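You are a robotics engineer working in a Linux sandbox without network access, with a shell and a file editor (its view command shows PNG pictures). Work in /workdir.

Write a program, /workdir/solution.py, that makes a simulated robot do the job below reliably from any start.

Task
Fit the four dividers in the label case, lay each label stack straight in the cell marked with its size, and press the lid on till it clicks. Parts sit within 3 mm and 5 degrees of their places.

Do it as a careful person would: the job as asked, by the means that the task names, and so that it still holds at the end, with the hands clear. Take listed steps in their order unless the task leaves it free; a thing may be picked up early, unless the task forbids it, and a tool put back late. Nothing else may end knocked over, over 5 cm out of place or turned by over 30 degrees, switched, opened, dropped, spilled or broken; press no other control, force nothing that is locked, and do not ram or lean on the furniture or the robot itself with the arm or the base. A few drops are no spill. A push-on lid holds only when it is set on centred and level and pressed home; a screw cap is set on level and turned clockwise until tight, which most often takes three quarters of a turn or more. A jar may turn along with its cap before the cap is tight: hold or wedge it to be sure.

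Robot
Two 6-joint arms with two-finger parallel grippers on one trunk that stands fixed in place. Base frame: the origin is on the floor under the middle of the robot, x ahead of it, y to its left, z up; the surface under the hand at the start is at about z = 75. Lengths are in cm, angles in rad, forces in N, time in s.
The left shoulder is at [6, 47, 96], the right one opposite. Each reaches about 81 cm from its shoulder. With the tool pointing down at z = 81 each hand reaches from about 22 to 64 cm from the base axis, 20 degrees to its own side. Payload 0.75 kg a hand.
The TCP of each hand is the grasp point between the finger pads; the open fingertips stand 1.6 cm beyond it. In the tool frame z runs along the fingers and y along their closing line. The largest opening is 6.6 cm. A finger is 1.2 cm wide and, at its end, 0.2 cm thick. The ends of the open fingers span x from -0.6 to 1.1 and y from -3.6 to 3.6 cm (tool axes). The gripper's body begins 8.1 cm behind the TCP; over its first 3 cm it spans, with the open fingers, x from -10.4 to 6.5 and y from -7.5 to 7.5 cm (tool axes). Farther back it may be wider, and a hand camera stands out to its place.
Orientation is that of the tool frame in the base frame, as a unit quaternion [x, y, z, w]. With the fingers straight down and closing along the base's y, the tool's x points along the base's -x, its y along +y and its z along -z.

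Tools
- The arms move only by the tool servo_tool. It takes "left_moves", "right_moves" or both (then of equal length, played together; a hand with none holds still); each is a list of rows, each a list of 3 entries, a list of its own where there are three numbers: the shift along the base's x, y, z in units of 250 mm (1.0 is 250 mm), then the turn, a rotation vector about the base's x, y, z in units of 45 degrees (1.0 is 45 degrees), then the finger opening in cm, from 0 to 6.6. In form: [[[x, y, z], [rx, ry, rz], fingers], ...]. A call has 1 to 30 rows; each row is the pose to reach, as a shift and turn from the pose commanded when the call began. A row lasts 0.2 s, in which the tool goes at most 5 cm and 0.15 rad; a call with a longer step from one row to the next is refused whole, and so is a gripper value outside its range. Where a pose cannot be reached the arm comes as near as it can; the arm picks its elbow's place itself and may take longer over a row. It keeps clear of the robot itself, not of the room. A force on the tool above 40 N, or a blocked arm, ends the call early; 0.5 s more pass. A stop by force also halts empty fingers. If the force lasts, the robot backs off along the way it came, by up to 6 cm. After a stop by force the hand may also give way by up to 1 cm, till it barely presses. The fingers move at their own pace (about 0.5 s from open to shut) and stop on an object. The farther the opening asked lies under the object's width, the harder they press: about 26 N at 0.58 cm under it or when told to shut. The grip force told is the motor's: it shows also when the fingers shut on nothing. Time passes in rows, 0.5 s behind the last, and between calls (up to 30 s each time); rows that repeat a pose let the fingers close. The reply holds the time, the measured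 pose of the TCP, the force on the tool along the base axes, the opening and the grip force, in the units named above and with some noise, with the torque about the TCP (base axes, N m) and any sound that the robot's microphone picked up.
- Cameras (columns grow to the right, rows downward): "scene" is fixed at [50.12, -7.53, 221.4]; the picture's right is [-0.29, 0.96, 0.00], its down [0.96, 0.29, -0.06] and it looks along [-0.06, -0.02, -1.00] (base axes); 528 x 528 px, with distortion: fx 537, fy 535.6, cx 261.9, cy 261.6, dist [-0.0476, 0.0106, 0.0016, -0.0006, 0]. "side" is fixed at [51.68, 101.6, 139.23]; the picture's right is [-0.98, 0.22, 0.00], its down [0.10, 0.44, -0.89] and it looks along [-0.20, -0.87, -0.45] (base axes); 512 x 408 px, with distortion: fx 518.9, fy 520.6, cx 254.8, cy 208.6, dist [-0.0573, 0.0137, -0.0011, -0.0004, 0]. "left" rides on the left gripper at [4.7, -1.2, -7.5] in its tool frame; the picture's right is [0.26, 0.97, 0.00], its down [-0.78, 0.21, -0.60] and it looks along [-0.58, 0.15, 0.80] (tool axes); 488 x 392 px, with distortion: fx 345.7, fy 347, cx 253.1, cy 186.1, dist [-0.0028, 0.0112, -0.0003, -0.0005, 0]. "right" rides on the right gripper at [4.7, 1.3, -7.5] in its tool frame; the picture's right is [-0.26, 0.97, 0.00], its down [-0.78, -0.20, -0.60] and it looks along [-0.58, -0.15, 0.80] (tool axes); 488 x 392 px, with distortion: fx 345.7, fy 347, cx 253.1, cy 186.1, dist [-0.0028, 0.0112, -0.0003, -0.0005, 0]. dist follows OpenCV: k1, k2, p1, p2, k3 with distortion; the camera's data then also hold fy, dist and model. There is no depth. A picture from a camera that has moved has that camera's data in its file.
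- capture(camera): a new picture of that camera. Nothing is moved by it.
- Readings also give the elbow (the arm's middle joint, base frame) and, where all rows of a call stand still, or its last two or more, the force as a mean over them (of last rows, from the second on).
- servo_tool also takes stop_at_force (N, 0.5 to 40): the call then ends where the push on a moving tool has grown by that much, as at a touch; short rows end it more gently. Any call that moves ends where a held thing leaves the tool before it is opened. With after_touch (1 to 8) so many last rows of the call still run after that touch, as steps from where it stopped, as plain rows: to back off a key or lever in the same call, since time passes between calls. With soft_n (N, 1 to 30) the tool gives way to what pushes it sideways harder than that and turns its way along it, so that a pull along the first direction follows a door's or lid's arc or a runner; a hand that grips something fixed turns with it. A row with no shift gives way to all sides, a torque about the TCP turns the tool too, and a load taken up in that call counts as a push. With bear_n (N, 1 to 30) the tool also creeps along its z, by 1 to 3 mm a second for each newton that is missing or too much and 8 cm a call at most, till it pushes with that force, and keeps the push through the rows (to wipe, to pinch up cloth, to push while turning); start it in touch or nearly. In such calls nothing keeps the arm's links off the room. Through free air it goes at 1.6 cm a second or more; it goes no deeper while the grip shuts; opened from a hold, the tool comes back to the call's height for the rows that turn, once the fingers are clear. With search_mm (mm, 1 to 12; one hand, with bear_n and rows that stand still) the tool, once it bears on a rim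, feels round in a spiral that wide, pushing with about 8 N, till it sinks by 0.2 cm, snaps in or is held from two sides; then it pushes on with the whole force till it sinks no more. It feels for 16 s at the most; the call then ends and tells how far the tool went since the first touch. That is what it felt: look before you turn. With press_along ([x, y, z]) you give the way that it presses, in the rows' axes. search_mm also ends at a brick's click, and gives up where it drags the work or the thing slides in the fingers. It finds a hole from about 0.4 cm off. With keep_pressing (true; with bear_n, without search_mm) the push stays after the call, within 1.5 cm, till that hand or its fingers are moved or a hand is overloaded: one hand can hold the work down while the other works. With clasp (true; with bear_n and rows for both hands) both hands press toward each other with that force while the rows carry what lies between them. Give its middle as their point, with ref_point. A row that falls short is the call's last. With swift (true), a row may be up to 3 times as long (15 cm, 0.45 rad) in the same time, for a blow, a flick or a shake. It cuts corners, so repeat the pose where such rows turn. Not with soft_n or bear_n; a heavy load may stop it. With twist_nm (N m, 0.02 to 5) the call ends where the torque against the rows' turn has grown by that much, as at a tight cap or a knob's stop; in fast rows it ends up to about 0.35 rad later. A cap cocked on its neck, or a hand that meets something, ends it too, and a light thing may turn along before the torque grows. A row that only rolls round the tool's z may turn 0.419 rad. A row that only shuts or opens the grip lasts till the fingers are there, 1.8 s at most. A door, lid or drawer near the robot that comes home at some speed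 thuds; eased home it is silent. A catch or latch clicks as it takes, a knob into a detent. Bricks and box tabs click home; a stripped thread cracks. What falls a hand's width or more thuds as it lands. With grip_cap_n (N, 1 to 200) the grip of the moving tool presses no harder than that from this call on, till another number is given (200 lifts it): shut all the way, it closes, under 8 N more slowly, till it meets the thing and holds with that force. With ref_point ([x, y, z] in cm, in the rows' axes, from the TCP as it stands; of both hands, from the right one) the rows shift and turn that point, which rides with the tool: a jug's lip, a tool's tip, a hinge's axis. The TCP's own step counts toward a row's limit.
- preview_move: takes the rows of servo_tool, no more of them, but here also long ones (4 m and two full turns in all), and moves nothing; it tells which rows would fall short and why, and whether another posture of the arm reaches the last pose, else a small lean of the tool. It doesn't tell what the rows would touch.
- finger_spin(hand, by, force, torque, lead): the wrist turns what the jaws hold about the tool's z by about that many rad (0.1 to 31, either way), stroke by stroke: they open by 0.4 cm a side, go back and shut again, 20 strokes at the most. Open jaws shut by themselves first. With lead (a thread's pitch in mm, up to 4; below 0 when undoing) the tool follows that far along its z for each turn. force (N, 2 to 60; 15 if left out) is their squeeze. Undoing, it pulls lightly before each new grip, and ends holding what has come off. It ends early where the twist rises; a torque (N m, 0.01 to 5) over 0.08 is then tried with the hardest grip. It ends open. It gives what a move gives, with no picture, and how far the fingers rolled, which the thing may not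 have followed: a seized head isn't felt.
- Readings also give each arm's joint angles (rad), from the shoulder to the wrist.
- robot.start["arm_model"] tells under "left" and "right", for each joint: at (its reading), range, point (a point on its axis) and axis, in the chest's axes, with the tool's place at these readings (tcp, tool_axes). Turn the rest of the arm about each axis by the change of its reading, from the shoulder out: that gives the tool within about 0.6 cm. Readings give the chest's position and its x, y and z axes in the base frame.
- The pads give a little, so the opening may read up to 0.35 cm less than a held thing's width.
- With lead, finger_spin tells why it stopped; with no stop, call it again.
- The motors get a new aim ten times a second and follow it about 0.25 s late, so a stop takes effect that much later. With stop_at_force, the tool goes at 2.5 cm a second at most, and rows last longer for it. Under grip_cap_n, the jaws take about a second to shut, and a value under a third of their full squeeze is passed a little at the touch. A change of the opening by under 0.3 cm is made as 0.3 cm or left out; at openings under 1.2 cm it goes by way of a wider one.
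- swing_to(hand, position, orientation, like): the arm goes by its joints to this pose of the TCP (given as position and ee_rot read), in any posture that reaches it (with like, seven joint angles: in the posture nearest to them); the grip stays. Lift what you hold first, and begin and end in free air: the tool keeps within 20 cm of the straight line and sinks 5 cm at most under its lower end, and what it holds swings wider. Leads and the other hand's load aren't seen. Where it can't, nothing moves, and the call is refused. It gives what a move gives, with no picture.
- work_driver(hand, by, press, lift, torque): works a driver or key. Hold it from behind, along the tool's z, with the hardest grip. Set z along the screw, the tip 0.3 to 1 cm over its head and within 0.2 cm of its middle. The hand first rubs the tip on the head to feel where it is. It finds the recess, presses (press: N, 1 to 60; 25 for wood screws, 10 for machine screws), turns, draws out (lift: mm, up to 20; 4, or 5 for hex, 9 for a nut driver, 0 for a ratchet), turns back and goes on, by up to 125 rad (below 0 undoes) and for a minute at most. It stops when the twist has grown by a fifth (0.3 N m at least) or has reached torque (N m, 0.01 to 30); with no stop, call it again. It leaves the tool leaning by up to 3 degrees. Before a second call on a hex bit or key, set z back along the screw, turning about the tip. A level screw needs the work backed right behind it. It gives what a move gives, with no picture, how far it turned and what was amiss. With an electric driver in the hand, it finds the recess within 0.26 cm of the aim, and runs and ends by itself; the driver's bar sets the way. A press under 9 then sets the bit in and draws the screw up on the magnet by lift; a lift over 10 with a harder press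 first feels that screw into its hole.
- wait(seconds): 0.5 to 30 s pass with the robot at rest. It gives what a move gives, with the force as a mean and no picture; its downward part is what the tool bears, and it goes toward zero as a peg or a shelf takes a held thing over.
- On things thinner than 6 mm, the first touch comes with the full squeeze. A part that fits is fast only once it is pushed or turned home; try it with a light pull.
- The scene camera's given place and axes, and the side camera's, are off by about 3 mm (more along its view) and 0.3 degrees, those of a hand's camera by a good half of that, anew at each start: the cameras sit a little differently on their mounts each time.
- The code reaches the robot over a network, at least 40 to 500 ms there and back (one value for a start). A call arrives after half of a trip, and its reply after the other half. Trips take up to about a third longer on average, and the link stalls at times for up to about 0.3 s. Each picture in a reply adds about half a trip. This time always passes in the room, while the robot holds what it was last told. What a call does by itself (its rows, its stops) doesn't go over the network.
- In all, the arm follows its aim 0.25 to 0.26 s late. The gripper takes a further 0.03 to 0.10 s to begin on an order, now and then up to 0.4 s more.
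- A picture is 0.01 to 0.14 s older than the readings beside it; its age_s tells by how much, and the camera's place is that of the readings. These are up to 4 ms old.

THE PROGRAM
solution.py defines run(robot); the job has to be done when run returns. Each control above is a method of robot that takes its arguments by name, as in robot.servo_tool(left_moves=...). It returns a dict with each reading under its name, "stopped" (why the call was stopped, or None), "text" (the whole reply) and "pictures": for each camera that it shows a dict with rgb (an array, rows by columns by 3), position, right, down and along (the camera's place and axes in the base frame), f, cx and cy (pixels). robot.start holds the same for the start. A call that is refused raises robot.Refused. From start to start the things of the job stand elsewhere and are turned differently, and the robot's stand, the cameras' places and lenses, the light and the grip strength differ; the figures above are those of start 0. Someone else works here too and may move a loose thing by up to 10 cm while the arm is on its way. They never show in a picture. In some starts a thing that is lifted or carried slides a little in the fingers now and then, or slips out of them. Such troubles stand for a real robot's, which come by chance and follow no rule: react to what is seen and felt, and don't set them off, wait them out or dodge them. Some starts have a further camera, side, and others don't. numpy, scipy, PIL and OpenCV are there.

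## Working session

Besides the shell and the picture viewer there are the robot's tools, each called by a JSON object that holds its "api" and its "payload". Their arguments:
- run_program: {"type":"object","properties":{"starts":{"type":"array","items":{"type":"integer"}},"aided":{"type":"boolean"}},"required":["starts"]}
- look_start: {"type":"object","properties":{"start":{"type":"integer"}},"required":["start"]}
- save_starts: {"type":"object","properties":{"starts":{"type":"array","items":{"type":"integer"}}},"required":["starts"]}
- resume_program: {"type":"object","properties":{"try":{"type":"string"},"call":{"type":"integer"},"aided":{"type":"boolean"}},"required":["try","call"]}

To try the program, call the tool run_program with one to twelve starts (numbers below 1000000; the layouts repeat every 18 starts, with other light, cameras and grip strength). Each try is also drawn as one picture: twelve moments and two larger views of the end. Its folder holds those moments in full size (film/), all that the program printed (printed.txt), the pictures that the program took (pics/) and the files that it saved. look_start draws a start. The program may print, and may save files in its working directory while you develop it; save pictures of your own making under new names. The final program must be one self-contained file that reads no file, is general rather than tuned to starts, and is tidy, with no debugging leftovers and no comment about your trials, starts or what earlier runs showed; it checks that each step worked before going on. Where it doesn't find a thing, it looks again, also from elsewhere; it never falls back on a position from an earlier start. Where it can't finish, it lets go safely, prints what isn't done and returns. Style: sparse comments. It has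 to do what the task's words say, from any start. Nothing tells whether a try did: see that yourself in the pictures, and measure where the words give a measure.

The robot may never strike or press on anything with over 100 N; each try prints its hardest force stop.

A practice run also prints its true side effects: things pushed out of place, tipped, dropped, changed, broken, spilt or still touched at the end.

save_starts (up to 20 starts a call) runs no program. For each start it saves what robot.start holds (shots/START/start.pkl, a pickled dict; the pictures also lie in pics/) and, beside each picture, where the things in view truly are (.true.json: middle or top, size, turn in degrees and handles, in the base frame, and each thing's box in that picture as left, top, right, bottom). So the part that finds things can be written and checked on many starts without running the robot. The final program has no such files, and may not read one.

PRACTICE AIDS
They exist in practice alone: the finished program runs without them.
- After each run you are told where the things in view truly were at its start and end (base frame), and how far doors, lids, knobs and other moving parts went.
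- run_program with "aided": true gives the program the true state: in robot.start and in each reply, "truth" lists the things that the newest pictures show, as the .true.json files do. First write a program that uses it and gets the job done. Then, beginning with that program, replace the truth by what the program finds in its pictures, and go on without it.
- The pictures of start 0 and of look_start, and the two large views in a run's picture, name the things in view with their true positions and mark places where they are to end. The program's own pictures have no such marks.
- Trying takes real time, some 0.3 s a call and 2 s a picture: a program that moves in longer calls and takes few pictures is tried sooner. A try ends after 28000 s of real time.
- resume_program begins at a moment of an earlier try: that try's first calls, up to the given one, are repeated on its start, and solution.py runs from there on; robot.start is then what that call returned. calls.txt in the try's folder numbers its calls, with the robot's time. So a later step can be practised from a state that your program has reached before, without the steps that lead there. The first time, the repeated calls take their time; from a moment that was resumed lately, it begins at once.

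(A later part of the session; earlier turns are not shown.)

```bash
cd /workdir && cat src/a_base.py src/d_job.py
```

```text
"""Fits the dividers, the label stacks and the lid of the label case. Lengths in cm."""
import contextlib
import itertools

import cv2
import numpy as np
from scipy.optimize import linear_sum_assignment
from scipy.spatial.transform import Rotation

X, Y, Z = np.eye(3)
NONE = np.zeros(3)
DEG = np.pi / 180
SIGNS = (-1, 1)
YAWS = np.arange(-30, 31, 3) * DEG

TABLE = 75.0
TRAY_FLOOR = TABLE + 0.4
CASE = np.array([15.6, 18.6, 3.0])
WALL, CASE_FLOOR, DEPTH = 0.3, 0.4, 2.6
PITCH = np.array([5.1, 6.1])
STACK = np.array([2.7, 4.8, 2.3])
BAND = 3.2
LONG, SHORT, THICK, HIGH = 17.9, 14.9, 0.3, 2.0
RACK_PITCH = 3.5
RACK, TRAY = np.array([20.0, 38.0]), np.array([20.0, 26.0])
LID = np.array([16.3, 19.3, 0.8])
HANDLE = np.array([1.35, 4.85, 3.22])
LID_SEAT = 2.38

# size: colour of its band and mark, and its cell
SIZES = {
    'L': ((45, 90, 185), (1, -1)), 'M': ((50, 140, 65), (1, 0)), 'S': ((235, 205, 45), (1, 1)),
    'XXXL': ((115, 65, 165), (0, -1)), 'XXL': ((230, 125, 40), (0, 0)), 'XL': ((205, 50, 48), (0, 1)),
    '6XL': ((230, 230, 230), (-1, -1)), '5XL': ((55, 160, 165), (-1, 0)), '4XL': ((235, 160, 190), (-1, 1)),
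}
DARK, SLATE, GREY, PALE, WHITE = (50, 50, 52), (90, 96, 108), (130, 132, 135), (185, 190, 190), (215, 220, 222)
BEIGE, SAND, BROWN, MILKY = (175, 168, 145), (160, 141, 103), (120, 101, 73), (150, 156, 168)


class Trouble(Exception):
    """A step did not work out."""


# ---------------------------------------------------------------- geometry

def turn(vector):
    return Rotation.from_rotvec(vector).as_matrix()


def pose(position=NONE, rotation=np.eye(3)):
    T = np.eye(4)
    T[:3, :3], T[:3, 3] = rotation, position
    return T


def flat(x, y, z, yaw=0.0):
    return pose((x, y, z), turn(Z * yaw))


def yaw_of(T):
    return np.arctan2(T[1, 0], T[0, 0])


def inv(T):
    return pose(-T[:3, :3].T @ T[:3, 3], T[:3, :3].T)


def apply(T, points):
    return np.asarray(points, float) @ T[:3, :3].T + T[:3, 3]


def twist(x):
    return pose(x[:3], turn(x[3:]))


def shifted(T, x):
    """T moved by x[:3] and turned about its own origin by x[3:], both in the outer axes."""
    return pose(T[:3, 3] + x[:3], turn(x[3:]) @ T[:3, :3])


def raised(T, height):
    return pose(Z * height) @ T


def diff(A, B):
    return np.r_[A[:3, 3] - B[:3, 3], Rotation.from_matrix(A[:3, :3] @ B[:3, :3].T).as_rotvec()]


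def spread(shift, angle):
    return np.r_[np.ones(3) * shift, np.ones(3) * angle * DEG]


def on_table(shift, angle):
    return np.array([shift, shift, 0.02, 0.1 * DEG, 0.1 * DEG, angle * DEG])


# ---------------------------------------------------------------- shapes

def edge(a, b, out, inner, outer, seen=NONE, unseen=NONE):
    """Points on an edge that shows while the face `seen` looks at the eye and the face `unseen` does not."""
    a, b = np.array(a, float), np.array(b, float)
    length = np.linalg.norm(b - a)
    count = int(np.clip(length / 0.2, 2, 8 + length * 1.5))
    return [np.r_[a + (b - a) * (k + 0.5) / count, (b - a) / length, out, inner, outer, seen, unseen, count ** -0.6]
            for k in range(count)]


def frame(centre, size, inner, outer, sign=1):
    """The four edges of a level rectangle."""
    rows = []
    for (u, v), s in itertools.product(((X, Y), (Y, X)), SIGNS):
        middle, half = centre + s * u * (u[:2] @ size[:2]) / 2, v * (v[:2] @ size[:2] / 2 - 0.15)
        rows += edge(middle - half, middle + half, s * sign * u, inner, outer)
    return rows


def outline(box, colour, ground, skip=lambda u, v: False):
    """The edges of a box that can be its silhouette."""
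    centre, size = box
    rows = []
    for (i, j), s, t in itertools.product(itertools.permutations(range(3), 2), SIGNS, SIGNS):
        u, v, w = s * np.eye(3)[i], t * np.eye(3)[j], np.eye(3)[3 - i - j]
        middle, half = centre + (u + v) * size / 2, w * np.maximum(size / 2 - 0.12, size / 5)
        if not skip(u, v):
            rows += edge(middle - half, middle + half, u + v, colour, ground, u, v)
    return rows


def block(x, y, bottom, size):
    return np.array([x, y, bottom + size[2] / 2]), np.array(size, float)


class Shape:
    """Edges, the shares of them that a fit must find, boxes that hide things, and a sketch from above."""

    def __init__(self, edges, least, boxes=(), sketch=()):
        rows = np.array(edges)
        self.point, self.along, self.out, self.inner, self.outer, self.seen, self.unseen = np.hsplit(rows[:, :21], 7)
        self.weight, self.least, self.boxes, self.sketch = rows[:, 21], least, boxes, sketch


def case_shape():
    edges = frame(Z * CASE[2], CASE, WHITE, DARK) + frame(Z * CASE[2], CASE - 2 * WALL, WHITE, GREY, -1)
    edges += outline(block(0, 0, 0, CASE), GREY, DARK, lambda u, v: u[2] + v[2] > 0)
    sketch = [(0, 0, *(CASE[:2] + 2), DARK), (0, 0, *CASE[:2], PALE)]
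    for colour, cell in SIZES.values():
        x, y = PITCH * cell
        mark = np.array([x, y, CASE_FLOOR + 0.07])
        edges += frame(mark, (3.59, 4.59), GREY, PALE)
        if np.ptp(colour):
            edges += frame(mark, (3.4, 4.4), colour, [np.mean(colour)] * 3)
        sketch.append((x, y, 3.6, 4.6, colour))
    boxes = []
    for s in SIGNS:
        boxes += [block(s * (CASE[0] - WALL) / 2, 0, 0, (WALL, CASE[1], CASE[2])),
                  block(0, s * (CASE[1] - WALL) / 2, 0, (CASE[0], WALL, CASE[2]))]
        for t in SIGNS:
            boxes += [block(s * 7.3, t * PITCH[1] / 2, CASE_FLOOR, (0.4, 0.9, 1.9)),
                      block(s * PITCH[0] / 2, t * 8.8, CASE_FLOOR, (0.9, 0.4, 1.9))]
    return Shape(edges, (0.6, 0.42), boxes, sketch)


def stack_shape(colour):
    width, length, height = STACK
    end = (length - BAND) / 2
    edges = outline(block(0, 0, 0, (width, BAND, height)), colour, GREY, lambda u, v: u[1] or v[1] or u[2] + v[2] < 1)
    for s in SIGNS:
        edges += outline(block(0, s * (length - end) / 2, 0, (width - 0.06, end, height - 0.03)), DARK, GREY,
                         lambda u, v: s * (u[1] + v[1]) < 0 or u[2] + v[2] < 0)
        y = s * BAND / 2
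        edges += edge((-1.2, y, height), (1.2, y, height), s * Y, colour, DARK, Z)
        for t in SIGNS:
            edges += edge((t * width / 2, y, 0.8), (t * width / 2, y, height - 0.2), s * Y, colour, DARK, t * X)
    sketch = [(0, 0, width + 2.4, length + 2, GREY), (0, 0, width, length, DARK), (0, 0, width, BAND, PALE)]
    return Shape(edges, (0.45, 0), [block(0, 0, 0, STACK)], sketch)


def band_shape(colour):
    """A stack in a hand or a cell, where only the top of its band stands out."""
    edges = frame(Z * STACK[2], (STACK[0] + 0.05, BAND + 0.03), colour, 0.3 * np.array(colour))
    shadow = block(0, 0, 0, (4.2, 5.2, 0.3))
    return Shape(edges, (0.5, 0), [block(0, 0, 0, STACK), shadow])


def divider_shape(length):
    box = block(0, 0, 0, (length, THICK, HIGH))
    edges = outline(box, DARK, BEIGE, lambda u, v: not (u[0] or v[0]))
    notch, half = PITCH[1] / 2 if length == LONG else PITCH[0] / 2, length / 2 - 0.15
    for (a, b), s in itertools.product(((-half, -notch - 0.5), (0.5 - notch, notch - 0.5), (notch + 0.5, half)), SIGNS):
        y = s * THICK / 2
        edges += edge((a, y, HIGH), (b, y, HIGH), s * Y + Z, SLATE, SAND, Z, s * Y)
        edges += edge((a, y, HIGH), (b, y, HIGH), s * Y - Z, SLATE, BROWN, Z, -s * Y)
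        edges += edge((a, y, 0), (b, y, 0), s * Y - Z, DARK, BEIGE, s * Y, -Z)
    return Shape(edges, (0.35, 0), [box])


def lid_shape(ground):
    cap = block(0, 0, 0, LID)
    handle = block(0, 0, LID[2], HANDLE - Z * LID[2])
    edges = outline(handle, DARK, PALE) + outline(cap, DARK, GREY, lambda u, v: v[2] >= 0)
    for u, s in itertools.product((X, Y), SIGNS):
        middle, half = (s * u / 2 + Z) * LID, (X + Y - u) * (LID / 2 - 0.4)
        edges += edge(middle - half, middle + half, s * u - Z, MILKY, DARK, Z, -s * u)
        edges += edge(middle - half, middle + half, s * u + Z, MILKY, ground, Z, s * u)
    return Shape(edges, (0.45, 0), [cap, handle], [(0, 0, 11, 14, PALE), (0, 0, *HANDLE[:2], SLATE)])


def fingers_shape(gap):
    edges = []
    for s in SIGNS:
        front, back = np.array([0.79, s * gap / 2, 1.75]), np.array([-0.19, s * (gap / 2 - 0.01), 1.74])
        outer, rise, fall = front + s * 0.175 * Y, np.array([0.199, s * 0.441, -1]), np.array([-0.365, s * 0.101, -1])
        edges += edge(front + 0.15 * (back - front), front + 0.85 * (back - front), -s * Y, DARK, PALE)
        edges += edge(outer + 0.2 * rise, outer + 3 * rise, (1, s * 0.5, 0.5), DARK, PALE)
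        edges += edge(back + 0.2 * fall, back + 4 * fall, -s * Y, DARK, PALE)
    return Shape(edges, (0.55, 0))


def finger_hulls(gap):
    hulls = []
    for s in SIGNS:
        hulls.append([(x + dx * d, s * (gap / 2 + y + dy * d), 1.75 - d)
                      for d in (0, 7.5) for x, dx in ((0.79, 0.2), (-0.19, -0.365)) for y, dy in ((0, 0.1), (0.18, 0.44))])
        hulls.append([(x, s * (gap / 2 + y), z)
                      for x, z in ((2.25, -3.85), (2.8, -4.4), (3.1, -6.5), (0, -6.5), (0, -4)) for y in (0.58, 3.4)])
    return hulls


BODY_HULLS = [list(itertools.product(*ranges)) for ranges in (
    ((-3.5, 3.5), (-7.5, 7.5), (-12, -6)), ((-10.4, 6.5), (-2.8, 2.8), (-14, -7.5)), ((-4, 4), (-4, 4), (-24, -10)))]


# ---------------------------------------------------------------- the job

class Job:
    def __init__(self, robot):
        self.robot, self.world = robot, World()
        self.left, self.right = self.arms = [Arm(robot, self.world, name) for name in ('left', 'right')]
        scene = robot.start['pictures']['scene']
        mount = pose(scene['position'], np.c_[scene['right'], scene['down'], scene['along']])
        self.scene = Body(self.world, 'camera', parent=self.world.table, local=mount)
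        self.case = Body(self.world, 'case', [case_shape()], (WALL, CASE[1]))
        self.lid = Body(self.world, 'lid', [lid_shape(BEIGE), lid_shape(DARK)], HANDLE)
        self.stacks = [Body(self.world, size, [stack_shape(colour), band_shape(colour)], STACK)
                       for size, (colour, _) in SIZES.items()]
        self.dividers = [Body(self.world, name, [divider_shape(length)], (length, THICK))
                         for name, length in (('long divider', LONG), ('short divider', SHORT)) * 2]
        self.todo = self.dividers[::2] + self.dividers[1::2] + self.stacks + [self.lid]
        self.rack = self.tray = self.relay = self.doubted = None
        self.snapped = self.cramped = False

    # ---- moving

    def play(self, aims, pause=0, **options):
        """Commands each arm's list of poses; tells why it stopped early, if it did."""
        count = max(map(len, aims.values())) + pause
        aims = {arm: rows + rows[-1:] * (count - len(rows)) for arm, rows in aims.items()}
        for first in range(0, count, 30):
            moves = {arm.name + '_moves': [arm.row(aim) for aim in rows[first:first + 30]] for arm, rows in aims.items()}
            reply = self.robot.servo_tool(**moves, **options)
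            self.snapped |= 'snap' in reply['text'] or 'click' in reply['text']
            DEV.reply = reply  #DEV
            for arm in self.arms:
                arm.read(reply)
            for arm, rows in aims.items():
                arm.aim = rows[first:first + 30][-1]
            if reply['stopped']:
                for arm in aims:
                    arm.anchor(1.0)
                return reply['stopped']

    def move(self, ways, pace=4.2, touching=False, **options):
        """Takes each arm through its list of tool poses."""
        aims = {arm: arm.plan(targets, pace) if targets else [arm.aim] for arm, targets in ways.items()}
        stopped = self.play(aims, **options)
        DEV.move(locals())  #DEV
        for arm in self.arms:
            if arm.load and arm.gap < 0.4 * arm.load.width:
                thing, arm.load = arm.load, None
                thing.put(thing.pose, thing.play)
                thing.play = on_table(0.7, 3)
                raise Trouble('it left the fingers')
        if stopped:
            raise Trouble(stopped)
        if not touching:
            for arm in ways:
                arm.anchor(1.0 if len(aims[arm]) > 3 else 0.6)

    def go(self, arm, *targets, **options):
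        self.move({arm: targets}, **options)

    def press(self, arm, force):
        """Bears down in steps till the arm feels this force or something snaps home."""
        for _ in range(4 + int(force / 3)):
            lack = force - np.linalg.norm(arm.force)
            if lack < 1.5 or self.snapped or self.play({arm: [arm.harder(min(0.8 * lack, 4))]}, pause=1):
                break
            DEV.say('  press', arm.force, arm.pose[:3, 3], self.snapped)  #DEV

    def bear(self, arm, force):
        self.play({arm: [arm.harder(share * force) for share in (0.4, 0.7, 1)]}, pause=1)

    def settle(self, arm, target, shift, angle, tries=3):
        """Corrects the tool's pose till it lies within these limits, given along and across the fingers and in height."""
        level = turn(Z * yaw_of(target))
        for _ in range(tries):
            miss = diff(target, arm.pose)
            if (abs(miss[:3] @ level) < shift).all() and np.linalg.norm(miss[3:]) < angle * DEG:
                break
            self.go(arm, target, pace=2.0)

    def trim(self, arm, target, axes=(X, Y), tries=6):
        """Lines the tool up along these of its axes and in yaw with the wrist, whose joints have the least play."""
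        level = np.array(axes) @ turn(Z * yaw_of(target)).T
        for _ in range(tries):
            miss = diff(target, arm.pose)
            miss[:3] = np.clip(level @ miss[:3], -0.4, 0.4) @ level
            if np.linalg.norm(miss[:3]) + 8 * abs(miss[5]) < 0.09:
                break
            self.play({arm: [arm.swivel(0.85 * miss)]}, pause=1)
        DEV.say('    trim', _, level @ diff(target, arm.pose)[:3], diff(target, arm.pose)[5] / DEG)  #DEV

    def grip(self, arm, opening, **options):
        arm.opening = opening
        self.go(arm, touching=True, pause=1, **options)

    def lift(self, arm, height=3.0, pace=1.0):
        self.go(arm, arm.within_reach(raised(arm.pose, height)), pace=pace)

    def over(self, arm, target, height=TABLE + 11):
        """A way to the target that crosses the things at a safe height."""
        if np.linalg.norm(diff(target, arm.pose)[:2]) < 2:
            return [target]
        return [arm.within_reach(raised(T, height - T[2, 3])) for T in (arm.pose, target) if T[2, 3] < height - 0.5] + [target]

    def aside(self, arm, busy):
        """A waiting pose clear of the case and of the place where the other hand is busy."""
        y = 32 + max(arm.side * T[1, 3] for T in (self.case.pose, busy))
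        return hand((34, arm.side * y, 90), 90 * arm.side, 20)

    def approach(self, arm, target):
        other = self.right if arm is self.left else self.left
        self.move({arm: self.over(arm, arm.within_reach(target)), other: self.over(other, self.aside(other, target))})

    def park(self):
        """Takes the hands out of the scene camera's way, one after the other."""
        for arm in self.arms:
            self.go(arm, *self.over(arm, hand((3, 22 * arm.side, 98), 55 * arm.side, 0), TABLE + 18))

    # ---- looking

    def view(self, arm):
        view = View(self.robot.capture(camera=arm.name)['pictures'][arm.name], arm.camera)
        if arm.gap > 6 and arm.fingers_seen < 3:
            arm.fingers.shapes = [fingers_shape(arm.gap)]
            arm.fingers_seen += self.world.fit(view, arm.fingers)
        for other in self.arms:
            view.cover(other.pose, finger_hulls(other.gap) + (BODY_HULLS if other is not arm else []))
        return view

    def sight(self, arm, thing):
        """Measures a thing with this hand's camera; gives the view."""
        view, bodies = self.view(arm), self.kin(thing) if thing in self.dividers else [thing]
        self.doubted = None if self.world.fit(view, *bodies) else thing
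        if self.doubted:
            raise Trouble(f'the {thing.name} is not where it was')
        return view

    def aim_camera(self, arm, point, bearing, elevation, distance):
        """Tool pose whose camera sees the point from that side, just ahead of the open fingers."""
        away = turn(Z * bearing * DEG) @ turn(-Y * elevation * DEG) @ X
        right = turn(Z * bearing * DEG) @ -Y
        R = np.c_[right, np.cross(-away, right), -away] @ turn(-X * 7 * DEG)
        return arm.within_reach(pose(point + distance * away, R) @ inv(arm.camera.local))

    def watch_pose(self, bearing):
        return self.aim_camera(self.left, apply(self.case.pose, 2 * Z), bearing, 38, 31.5)

    def kin(self, thing):
        """The loose things of the same kind."""
        kind = next((group for group in (self.dividers, self.stacks) if thing in group), [thing])
        return [body for body in kind if body.loose]

    def overview(self, place=None, elevation=80):
        """A picture from above: the scene camera's, or a hand's from over a place."""
        self.park()
        if place is None:
            return View(self.robot.capture(camera='scene')['pictures']['scene'], self.scene)
        arm = self.left if place[1] > 0 else self.right
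        self.go(arm, self.aim_camera(arm, place, 90 * arm.side, elevation, 38))
        return self.view(arm)

    def overviews(self, missing, closer):
        if not closer:
            yield self.overview()
        for elevation in (88, 70):
            known = [body.pose[:3, 3] for body in self.kin(missing[0]) if body.local is not None]
            if known:
                yield self.overview(np.mean(known, 0), elevation)
        yield self.overview()
        middle = np.array([42, -10, TABLE]) if self.case.local is None else self.case.pose[:3, 3]
        for y in (-20, -38, 25, 0):
            yield self.overview(middle + y * Y)

    def survey(self, bodies, closer=False):
        """Finds things anew, looking from elsewhere for those that do not show."""
        missing = list(bodies)
        for view in self.overviews(missing, closer):
            for find in (self.find_case, self.find_dividers, self.find_lid, self.find_stacks):
                for body in find(view, missing):
                    missing.remove(body)
            if not missing:
                return
        raise Trouble('not found: ' + ', '.join(body.name for body in missing))

    def floor(self, xy):
        """Height of the ground at a place."""
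        for T, size in ((self.rack, RACK), (self.tray, TRAY)):
            if T is not None and (abs((xy - T[:2, 3]) @ T[:2, :2]) < size / 2).all():
                return TRAY_FLOOR
        return TABLE

    def find_case(self, view, wanted):
        if self.case not in wanted:
            return []
        sketch = list(self.case.shape.sketch)
        contents = [thing for thing in self.dividers + self.stacks if thing.parent is self.case]
        for thing in contents:
            sketch.append((*thing.local[:2, 3], *abs(thing.local[:2, :2]) @ thing.size[:2], DARK))
            if thing in self.stacks:
                sketch.append((*thing.local[:2, 3], STACK[0], BAND, SIZES[thing.name][0]))
        plan = Plan(view, TABLE + CASE_FLOOR + HIGH * len(contents) / 13)
        scores, turns = plan.scores(sketch, YAWS)
        if self.case.local is not None:
            scores *= np.linalg.norm(plan.xy - self.case.pose[:2, 3], axis=2) < 16
        score, xy, yaw = plan.best(scores, turns)
        DEV.say('case', score, xy, yaw / DEG)  #DEV
        if score < 0.4:
            return []
        self.case.put(flat(*xy, TABLE, yaw), on_table(0.3, 2))
        return [self.case]

    def find_lid(self, view, wanted):
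        if self.lid not in wanted or self.rack is None:
            return []
        plan = Plan(view, TRAY_FLOOR + HANDLE[2] - 0.5)
        scores, turns = plan.scores(self.lid.shape.sketch, YAWS)
        score, xy, yaw = plan.best(scores * plan.plain(10), turns)
        DEV.say('lid', score, xy, yaw / DEG)  #DEV
        if score < 0.5:
            return []
        self.lid.put(flat(*xy, self.floor(xy), yaw), on_table(0.45, 3))
        return [self.lid]

    def find_dividers(self, view, wanted):
        """The dividers stand in a row at the rack's left end."""
        slots = {divider: (1.5 - k) * RACK_PITCH for k, divider in enumerate(self.dividers) if divider in wanted}
        if not slots:
            return []
        plan, end = Plan(view, TRAY_FLOOR + 0.5 * HIGH), 2.5 * RACK_PITCH
        lines = [(0, y, divider.length, 0.4, DARK) for divider, y in slots.items()]
        rack = [(0, 0, RACK[0] + 3, 2 * end + 3, DARK), (0, -1, RACK[0], 2 * end + 2, BEIGE)]
        scores, turns = plan.scores([(0, 0, 17, 14, BEIGE)] + lines, YAWS / 2, brightness)
        scores = np.sqrt(scores.clip(0) * plan.scores(rack + lines, YAWS / 2)[0].clip(0))
        score, xy, yaw = plan.best(scores, turns)
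        DEV.say('rack', score, xy, yaw / DEG)  #DEV
        if score < 0.55:
            return []
        row = flat(*xy, TRAY_FLOOR, yaw)
        self.rack = row @ pose((end - RACK[1] / 2) * Y)
        for divider, y in slots.items():
            divider.put(row @ pose(y * Y), on_table(0.4, 2.5))
        return list(slots)

    def find_stacks(self, view, wanted):
        stacks = [stack for stack in self.stacks if stack in wanted]
        if not stacks:
            return []
        plan = Plan(view, TRAY_FLOOR + STACK[2] - 0.2)
        scores, turns = plan.scores(stacks[0].shape.sketch, YAWS[::2], brightness)
        scores *= plan.banded() * ~plan.inside(self.case.pose, CASE)
        for stack in self.stacks:
            if stack.loose and stack not in stacks:
                scores *= ~plan.inside(stack.pose, 1.5 * STACK)
        fits, places, yaws = map(np.array, zip(*plan.peaks(scores, turns, 60, 2.6)))
        merit = fits * plan.likeness(places, [SIZES[stack.name][0] for stack in stacks])
        merit *= merit > 0.2
        if self.tray is None:
            if merit.any(1).mean() < 0.5:
                return []
            self.tray = flat(*np.median(places[merit.argmax(1)[merit.any(1)]], 0), TRAY_FLOOR)
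        merit *= np.linalg.norm(places - self.tray[:2, 3], axis=1) < 24
        for row, stack in zip(merit, stacks):
            if stack.local is not None:
                row[np.linalg.norm(places - stack.pose[:2, 3], axis=1) < 2] *= 0.4 if stack is self.doubted else 2.5
        found = {stacks[k]: n for k, n in zip(*linear_sum_assignment(merit, maximize=True)) if merit[k, n]}
        if len(found) < len(stacks):  # a missing band may be one that glare has made look pale
            found = {stack: n for stack, n in found.items() if min(SIZES[stack.name][0]) < 150}
        for stack, n in found.items():
            stack.put(flat(*places[n], self.floor(places[n]), yaws[n]), on_table(0.4, 5))
            DEV.say(stack.name, merit[stacks.index(stack), n], places[n], yaws[n] / DEG)  #DEV
        return list(found)

    def calibrate(self, case):
        """Learns the arms' errors from the case, seen from two sides."""
        seen = []
        for near, heading, tilt, bearing in (((0, -1, 12), -90, 33, 125), ((-6, -2, 8), -35, 10, 90)):
            self.go(self.right, self.right.within_reach(hand(case.pose[:3, 3] + near, heading, tilt)))
            self.go(self.left, self.watch_pose(bearing))
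            seen.append([self.world.fit(self.view(arm), case) for arm in (self.right, self.left)])
        if not np.any(seen, 0).all():
            raise Trouble('it is not in sight')
```

```bash
cd /workdir && cat src/e_steps.py
```

```text
    # ---- taking and letting go

    def clasp(self, arm, thing, grasp, opening, squeeze=200):
        """Grips the thing with the tool at `grasp` in its frame."""
        def above(height):
            return arm.within_reach(raised(thing.pose @ grasp, height))

        arm.opening = 6.6
        thin = thing in self.dividers  # these show only from beside
        self.approach(arm, above(6) @ pose(4 * thin * Y))
        self.sight(arm, thing)
        self.go(arm, above(2.5), pace=1.5)
        if not thin:
            self.sight(arm, thing)
        DEV.true(self, thing, 'pick')  #DEV
        arm.opening = opening
        self.go(arm, above(1.6), pace=1.5, pause=1)
        self.settle(arm, above(1.6), (0.3, 0.2, 0.3), 1.0)
        self.go(arm, above(0), pace=1.0)
        self.settle(arm, above(0), (0.2, 0.12, 0.15), 1.0)
        self.grip(arm, 0, grip_cap_n=squeeze)
        if not 0.4 * thing.width < arm.gap < thing.width + 0.5:
            raise Trouble('it is not between the fingers')

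    def take(self, arm, thing, grasp, opening, squeeze=200):
        self.clasp(arm, thing, grasp, opening, squeeze)
        closing = abs(grasp[:3, 1]).round()
        slide = diff(inv(thing.pose) @ arm.pose, grasp) * np.r_[1 - closing, closing]
        arm.load, thing.play = thing, np.r_[0.6 * (1 - closing) + 0.04, (5 * closing + 0.7) * DEG]
        thing.source = thing.pose
        thing.put(arm.pose @ inv(shifted(grasp, slide)), 0.3 * thing.play + spread(0.02, 0.2), arm)
        self.lift(arm)

    def release(self, arm, opening, parent=None):
        thing, arm.load = arm.load, None
        thing.put(thing.pose, spread(0.1, 0.5), parent)
        thing.play = on_table(0.5, 3)
        self.grip(arm, opening, grip_cap_n=200)
        self.lift(arm)

    def set_down(self, arm, place):
        thing = arm.load
        self.go(arm, *self.over(arm, arm.within_reach(raised(place, 3) @ inv(thing.local)), TABLE + 8.5))
        self.world.fit(self.view(arm), thing)
        self.go(arm, raised(place, -0.1) @ inv(thing.local), pace=1.0, touching=True)
        if thing.pose[2, 3] > place[2, 3] + 0.8:
            raise Trouble('something is in its way')
        self.release(arm, thing.width + 1.3)
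        thing.put(flat(*thing.pose[:2, 3], place[2, 3], yaw_of(thing.pose)), on_table(0.3, 4))

    def put_back(self, arm):
        self.set_down(arm, arm.load.source)

    def bring(self, thing, place, offset, bearing=None):
        """Carries the held thing over its place, with the left hand's camera watching from this side."""
        arm = thing.parent
        if not arm.reaches(self.carry_to(thing, place), -0.7):
            self.put_back(arm)
            raise Trouble('its place is out of reach')
        ways = {arm: self.over(arm, arm.within_reach(self.carry_to(thing, pose(offset) @ place)), TABLE + 9)}
        if bearing:
            self.left.opening, ways[self.left] = 6.6, [self.watch_pose(bearing)]
        self.move(ways)

    def carry_to(self, thing, place):
        """Tool pose that brings the held thing to this place in the case's frame."""
        return self.case.pose @ place @ inv(thing.local)

    def misfit(self, thing, place):
        """Shift and turn of the thing from its place in the case, in the place's axes."""
        return diff(inv(self.case.pose @ place) @ thing.pose, pose())

    def watch(self, lid):
        """Measures the case and the lid over it with the left hand's camera; tells whether the case shows."""
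        view = self.view(self.left)
        shows = self.world.fit(view, self.case)
        self.world.fit(view, lid)
        DEV.true(self, lid, 'rel', flat(0, 0, LID_SEAT))  #DEV
        return shows

    # ---- case

    def draw_case(self):
        """Draws the case nearer or farther by one of its walls where cells lie out of reach."""
        case = self.case

        def reached(shift):
            cells = (pose(shift * X) @ case.pose @ self.cell(stack) for stack in self.stacks if stack in self.todo)
            return all(self.plan_stack(self.right, cell, cell)[0] < 50 for cell in cells)

        sign = 1 if case.pose[0, 3] < NEAR else -1
        way = next((shift for shift in np.arange(0, 15, 0.5) if reached(sign * shift)), 15)
        if way:
            DEV.say('draw', sign * way)  #DEV
            arm, grasp = self.right, hand(np.array([sign * (CASE[0] - WALL) / 2, 0, CASE[2] - 0.7]), -90, 10)
            self.clasp(arm, case, grasp, 1.4, squeeze=14)
            start = arm.pose
            self.go(arm, pose(sign * (way + 0.5) * X) @ start, pace=0.5, touching=True)
            case.put(pose(diff(arm.pose, start)[:3] * (1, 1, 0)) @ case.pose, on_table(0.3, 2))
            self.grip(arm, 1.2, grip_cap_n=200)
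            self.lift(arm)
            arm.opening = 6.6
            self.lift(arm, 5, 3)
            self.sight(arm, case)

    # ---- dividers

    def seat(self, divider):
        row = 1 if self.dividers.index(divider) < 2 else -1
        if divider.length == LONG:
            return flat(row * PITCH[0] / 2, 0, CASE_FLOOR, row * np.pi / 2)
        return flat(0, row * PITCH[1] / 2, CASE_FLOOR, np.pi * self.cramped)

    def slanted(self, divider, gap, height, slope=0.0, across=0.0):
        """A place over the seat, given by the divider's leading lower corner: its gap to the wall and its height."""
        half = divider.length / 2
        return self.seat(divider) @ pose((gap - half - 0.05, across, height), turn(-Y * slope)) @ pose(half * X)

    def rest(self, divider):
        """Where the divider lies on the far rim and on the floor or a long divider, beside its slots."""
        gap, (reach, height) = 1.6, (1.6, 0) if divider.length == LONG else (4.8, HIGH)
        slope = (DEPTH - height) / (divider.length + 0.1 - reach)
        return gap, height - (reach - gap) * slope, np.arctan(slope), np.sign(inv(self.seat(divider))[1, 3])

    def take_divider(self, divider):
        arm, options = self.right, []
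        arm.opening = 6.6
        self.approach(arm, self.aim_camera(arm, divider.pose[:3, 3], -90, 55, 24))
        self.sight(arm, divider)
        DEV.true(self, divider, 'side')  #DEV
        for heading, flip, tilt in itertools.product((0, 180), (0, np.pi), range(-20, 31, 5)):
            grasp = hand(0.5 * Z - np.cos(heading * DEG) * tilt / 30 * X, heading, tilt)
            pick = divider.pose @ flat(0, 0, 0, flip) @ grasp
            put, rest = (self.case.pose @ place @ grasp for place in (self.seat(divider), self.slanted(divider, *self.rest(divider))))
            if put[1, 0] > -0.5 and all(arm.reaches(raised(T, h), 1) for T in (pick, put, rest) for h in (0, 4)):
                options.append((abs(tilt - 15) + 4 * abs(arm.joints(pick) - arm.joints(put))[5], grasp, flip))
        if not options:
            raise Trouble('it or its place is out of reach')
        _, grasp, flip = min(options, key=lambda option: option[0])
        divider.local = divider.local @ flat(0, 0, 0, flip)
        self.take(arm, divider, grasp, 2.0)

    def gauge(self, divider):
        """Presses the held divider down at its rest, which sets its slope and height in the fingers."""
        arm, rest = self.right, self.slanted(divider, *self.rest(divider))
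        self.bring(divider, rest, (6.5 - rest[2, 3]) * Z)
        self.sight(arm, self.case)
        DEV.true(self, divider, 'held', self.seat(divider))  #DEV
        self.go(arm, self.carry_to(divider, raised(rest, 1)), pace=1.0)
        self.go(arm, self.carry_to(divider, rest), pace=0.6, touching=True)
        self.bear(arm, 10)
        self.go(arm, arm.pose, touching=True)
        self.sight(arm, self.case)
        off = self.misfit(divider, rest)
        DEV.say('  rest', off / spread(1, 1))  #DEV
        divider.put(self.case.pose @ rest @ twist(off * (1, 1, 0, 1, 0, 1)), spread(0.03, 0.2), arm)
        DEV.true(self, divider, 'gauged', self.seat(divider))  #DEV

    def touch_wall(self, divider, height, slope, across, leeway, reach):
        """Slides the leading end along till it pushes the case, which tells where that end is; gives the correction."""
        arm, seat, held = self.right, self.seat(divider), divider.local
        lead = min(HIGH, DEPTH - height) * np.sin(slope)
        near, goal, beyond = (self.slanted(divider, lead + gap, height, slope, across) for gap in (0.7, 0, -0.5))

        def back_off(way):
            self.go(arm, way, self.carry_to(divider, near), pace=0.6)
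            self.settle(arm, self.carry_to(divider, near), (0.3, 0.15, leeway / 2), 0.7)

        back_off(raised(arm.pose, 0.4))
        for _ in range(8):
            before = self.case.pose @ seat
            self.go(arm, self.carry_to(divider, beyond), pace=0.4, touching=True)
            high = self.misfit(divider, goal)[2]
            if abs(high) > leeway:
                DEV.true(self, divider, 'missed', seat)  #DEV
                back_off(raised(self.carry_to(divider, near), max(0, high)))
                self.sight(arm, self.case)
                continue
            self.case.loosen(np.r_[0.3 * abs(seat[:3, 0]), 0.5 * DEG * Z])
            self.sight(arm, self.case)
            DEV.true(self, divider, 'pushed', seat)  #DEV
            divider.local = divider.local @ pose(-self.misfit(divider, goal)[0] * X)
            correction, pushed = (inv(held) @ divider.local)[0, 3], (inv(self.case.pose @ seat) @ before)[0, 3]
            DEV.say('  case went', -pushed, correction)  #DEV
            if pushed > 0.11:
                return correction
            if correction > reach:
                break
        divider.local = held
        raise Trouble('it does not meet the wall')

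    def push_home(self, divider):
        """Levels the divider between the rim and the ribs, lines it up, rocks it into its slots and lowers it."""
        arm, seat = self.right, self.seat(divider)

        def at(gap, height, slope=0.0, across=0.0):
            return self.carry_to(divider, self.slanted(divider, gap, height, slope, across))

        self.trim(arm, at(0, 2.2), [Y], 2)
        self.go(arm, at(-0.2, 2.05, 0.6 / divider.length), at(-0.25, 2.15), pace=0.25, touching=True)
        self.case.loosen(np.r_[0.15 * abs(seat[:3, 0]), 0.3 * DEG * Z])
        self.sight(arm, self.case)
        DEV.true(self, divider, 'level', seat)  #DEV
        self.trim(arm, at(0, 2.15), [Y])
        DEV.peek(self, divider, 'entry', seat)  #DEV
        self.go(arm, at(0, 1.7), pace=0.25, touching=True)
        DEV.peek(self, divider, 'in', seat)  #DEV
        for across in (0.2, -0.2, 0):
            self.trim(arm, at(0, 1.7, across=across), [Y], 2)
            DEV.peek(self, divider, 'rocked', seat)  #DEV
        for height in (1.3, 0.9, 0.5, -0.1):
            self.go(arm, at(0.05, height), pace=0.4, touching=True)
            DEV.peek(self, divider, 'lower', seat)  #DEV
            if self.misfit(divider, seat)[2] > min(height + 0.9, 1.75):
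                break
        else:
            self.bear(arm, 4)
        DEV.say('  down', self.misfit(divider, seat) / spread(1, 1), arm.force)  #DEV
        if self.misfit(divider, seat)[2] > 0.3:
            raise Trouble('it sticks above its place')
        self.go(arm, arm.pose, touching=True)
        self.release(arm, 1.3, self.case)
        divider.put(self.case.pose @ seat, spread(0.03, 0.2), self.case)
        DEV.peek(self, divider, 'placed', seat)  #DEV

    def fit_divider(self, divider):
        if not self.right.load:
            self.draw_case()
            self.take_divider(divider)
        _, height, slope, across = self.rest(divider)
        for _ in range(2):
            self.gauge(divider)
            if abs(self.touch_wall(divider, height + 0.35, slope, across, leeway=0.4, reach=2.0)) < 0.45:
                break
        self.touch_wall(divider, 2.34, 0.7 / divider.length, 0, leeway=0.22, reach=0.6)
        self.push_home(divider)

    # ---- stacks

    def cell(self, stack):
        return flat(*PITCH * SIZES[stack.name][1], CASE_FLOOR)

    def plan_stack(self, arm, source, goal, rough=False):
        """Cost and grasp for moving a stack; a rough grasp may be a little askew."""
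        options = [(np.inf, None)]
        leans, skews = (range(-15, 16, 5), range(0, 16, 5)) if rough else ([0], [0])
        for tilt, lean, skew in itertools.product((10, 15, 20, 25, 30, 35), leans, skews):
            grasp = hand((STACK[2] - 0.75 + 0.49 * np.sin(tilt * DEG)) * Z, (90 + skew) * arm.side, tilt, lean * arm.side)
            room = REACH - max(arm.stretch(raised(T @ grasp, h)) for T in (source, goal) for h in (0, 3))
            if room > 0.3 and all(arm.reaches(T @ grasp) for T in (source, goal)):
                options.append((tilt + 3 * abs(lean) + 4 * skew + 15 * max(0, 2 - room), grasp))
        return min(options, key=lambda option: option[0])

    def pass_on(self, stack):
        """The left hand sets the stack down where the right one reaches it."""
        arm, options = self.left, []
        for yaw in range(0, -36, -5):
            goal = flat(*self.relay, TRAY_FLOOR, yaw * DEG)
            cost, grasp = self.plan_stack(arm, stack.pose, goal, rough=True)
            options.append((cost + self.plan_stack(self.right, goal, self.case.pose @ self.cell(stack))[0] - 0.3 * yaw, goal, grasp))
        cost, goal, grasp = min(options, key=lambda option: option[0])
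        if cost == np.inf:
            raise Trouble('it is out of reach')
        self.take(arm, stack, grasp, 3.8, squeeze=14)
        self.set_down(arm, goal)

    def fetch_stack(self, stack):
        self.draw_case()
        goal = self.case.pose @ self.cell(stack)
        if all(self.plan_stack(arm, stack.pose, goal)[1] is None for arm in self.arms):
            self.pass_on(stack)
        arm = min(self.arms, key=lambda arm: self.plan_stack(arm, stack.pose, goal)[0])
        grasp = self.plan_stack(arm, stack.pose, goal)[1]
        if grasp is None:
            raise Trouble('it is out of reach')
        if stack.parent is self.case:
            self.take(arm, stack, raised(grasp, min(self.clearance(stack, grasp), 0.25)), 3.3, squeeze=14)
        else:
            self.take(arm, stack, grasp, 3.8, squeeze=14)

    def clearance(self, stack, tool):
        """How much higher tilted fingers must stay in a cell beside a wall."""
        return 0.016 * max(0, np.arccos(-tool[2, 2]) / DEG - 15) * abs(SIZES[stack.name][1][0])

    def lower(self, stack, height):
        arm, target = stack.parent, self.carry_to(stack, raised(self.cell(stack), height))
        self.go(arm, target, pace=1.0)
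        self.settle(arm, target, (0.2, 0.2, 0.3), 1.5)

    def lay_stack(self, stack):
        if stack.parent not in self.arms:
            self.fetch_stack(stack)
        arm, cell = stack.parent, self.cell(stack)
        inward = -Y * cell[1, 3] * (cell[1, 3] * arm.side > 0)  # over its own row, an arm sees little of the case
        self.bring(stack, cell, inward + 5.5 * Z)
        self.world.fit(self.sight(arm, self.case), stack)
        DEV.true(self, stack, 'rel', cell)  #DEV
        if inward.any():
            self.bring(stack, cell, 5.5 * Z)
        self.lower(stack, 3.0)
        view = self.view(arm)
        self.world.fit(view, self.case)
        self.world.fit(view, stack)
        DEV.true(self, stack, 'rel', cell)  #DEV
        self.lower(stack, 1.1)
        height = 0.12 + self.clearance(stack, arm.pose)
        low = self.carry_to(stack, raised(cell, height))
        self.go(arm, raised(low, 0.08), pace=0.6)
        self.settle(arm, low, (0.3, 0.3, 0.14), 1.5, 2)
        self.trim(arm, low, tries=4)
        off = self.misfit(stack, cell)
        DEV.say('  down', off / spread(1, 1), height)  #DEV
        if off[2] > height + 0.6:
            raise Trouble('something is in its way')
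        self.release(arm, arm.gap + (0.4 if cell[0, 3] else 0.8), self.case)
        stack.put(self.case.pose @ cell @ flat(*off[:2], 0, off[5]), on_table(0.15, 2), self.case)
        arm.opening = 6.6
        self.go(arm, arm.within_reach(pose(0.7 * inward + 3 * Z) @ arm.pose), pace=3)
        if not self.world.fit(self.sight(arm, self.case), stack):
            raise Trouble('it does not show in its cell')
        DEV.true(self, stack, 'placed', cell)  #DEV
        off = self.misfit(stack, cell)
        if np.hypot(*off[:2]) > 0.2 or abs(off[5]) > 3.5 * DEG:
            raise Trouble('it lies askew')

    # ---- lid

    def close_lid(self, lid):
        arm, seat = self.right, flat(0, 0, LID_SEAT)
        if not arm.load:
            grasps = [hand((LID[2] + 0.35) * Z, -90, tilt) for tilt in range(0, 31, 5)]
            grasps = [g for g in grasps if all(arm.reaches(raised(T @ g, 4), 1) for T in (lid.pose, self.case.pose @ seat))]
            if not grasps:
                raise Trouble('it is out of reach')
            self.take(arm, lid, grasps[0], 3.5)
        self.snapped = False
        self.bring(lid, seat, 4.5 * Z, 125)
        shows = self.watch(lid)
        self.move({arm: [self.carry_to(lid, raised(seat, 2.5))], self.left: [self.watch_pose(90)]})
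        if not (self.watch(lid) and shows):
            raise Trouble('the case is not where it was')
        for _ in range(3):
            self.settle(arm, self.carry_to(lid, raised(seat, 1.0)), (0.08, 0.08, 0.2), 0.5, 4)
            self.watch(lid)
            self.settle(arm, self.carry_to(lid, raised(seat, 0.9)), (0.08, 0.08, 0.2), 0.5)
            self.go(arm, self.carry_to(lid, raised(seat, 0.1)), pace=0.4, touching=True)
            self.press(arm, 36)
            if not self.snapped:
                self.play({arm: [arm.harder(12)]}, pause=2)
            DEV.say('snapped', self.snapped, arm.force, self.misfit(lid, seat) / spread(1, 1))  #DEV
            if self.snapped:
                break
            self.lift(arm, 2)
            self.watch(lid)
        else:
            raise Trouble('it does not click')
        self.go(arm, arm.pose, touching=True)
        self.release(arm, 3.5, self.case)
        DEV.true(self, lid, 'placed', seat)  #DEV

    # ---- the whole job

    def regroup(self, thing, closer):
        """Backs off and finds the case and what is loose anew."""
        for arm in self.arms:
            if arm.pose[2, 3] < TABLE + 7:
                if not arm.load:
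                    self.grip(arm, min(arm.gap + 0.4, 6.6))
                self.lift(arm, 4)
        self.survey(dict.fromkeys(self.kin(thing) + [self.case]), closer)

    def attempt(self, step, thing):
        for count in range(6):
            DEV.say('==', thing.name, count); DEV.save(self)  #DEV
            try:
                if count:
                    self.regroup(thing, closer=count % 3 == 0)
                return step(thing)
            except (Trouble, self.robot.Refused) as trouble:
                print(f'{thing.name}: {trouble}')
                DEV.trouble(self, thing)  #DEV
        raise Trouble(f'gave up on the {thing.name}')

    def prepare(self):
        self.survey([self.case])
        self.attempt(self.calibrate, self.case)
        self.cramped = self.case.pose[0, 3] < NEAR  # then the short dividers push the case away from the trunk
        self.survey(self.todo)
        self.relay = min((stack.pose[:2, 3] for stack in self.stacks), key=sum) - 0.5

    def work(self):
        while self.todo:
            thing, step = self.todo[0], self.close_lid
            if thing in self.dividers:
                step = self.fit_divider
            elif thing in self.stacks:
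                step = self.lay_stack
                thing = min(self.todo[:-1], key=lambda stack: np.linalg.norm(stack.pose[:2, 3] - self.relay))
            self.attempt(step, thing)
            self.todo.remove(thing)

    def leave(self):
        """Puts back what is still held and takes the hands away."""
        for arm in self.arms:
            with contextlib.suppress(Trouble, self.robot.Refused):
                if arm.load:
                    self.put_back(arm)
            with contextlib.suppress(Trouble, self.robot.Refused):
                if arm.load:
                    self.release(arm, arm.gap + 1)
        with contextlib.suppress(Trouble, self.robot.Refused):
            self.park()


def run(robot):
    job = Job(robot)
    try:
        job.prepare()
        job.work()
    except (Trouble, robot.Refused) as trouble:
        print(f'{trouble}; not done: ' + ', '.join(thing.name for thing in job.todo))
    finally:
        job.leave()
```

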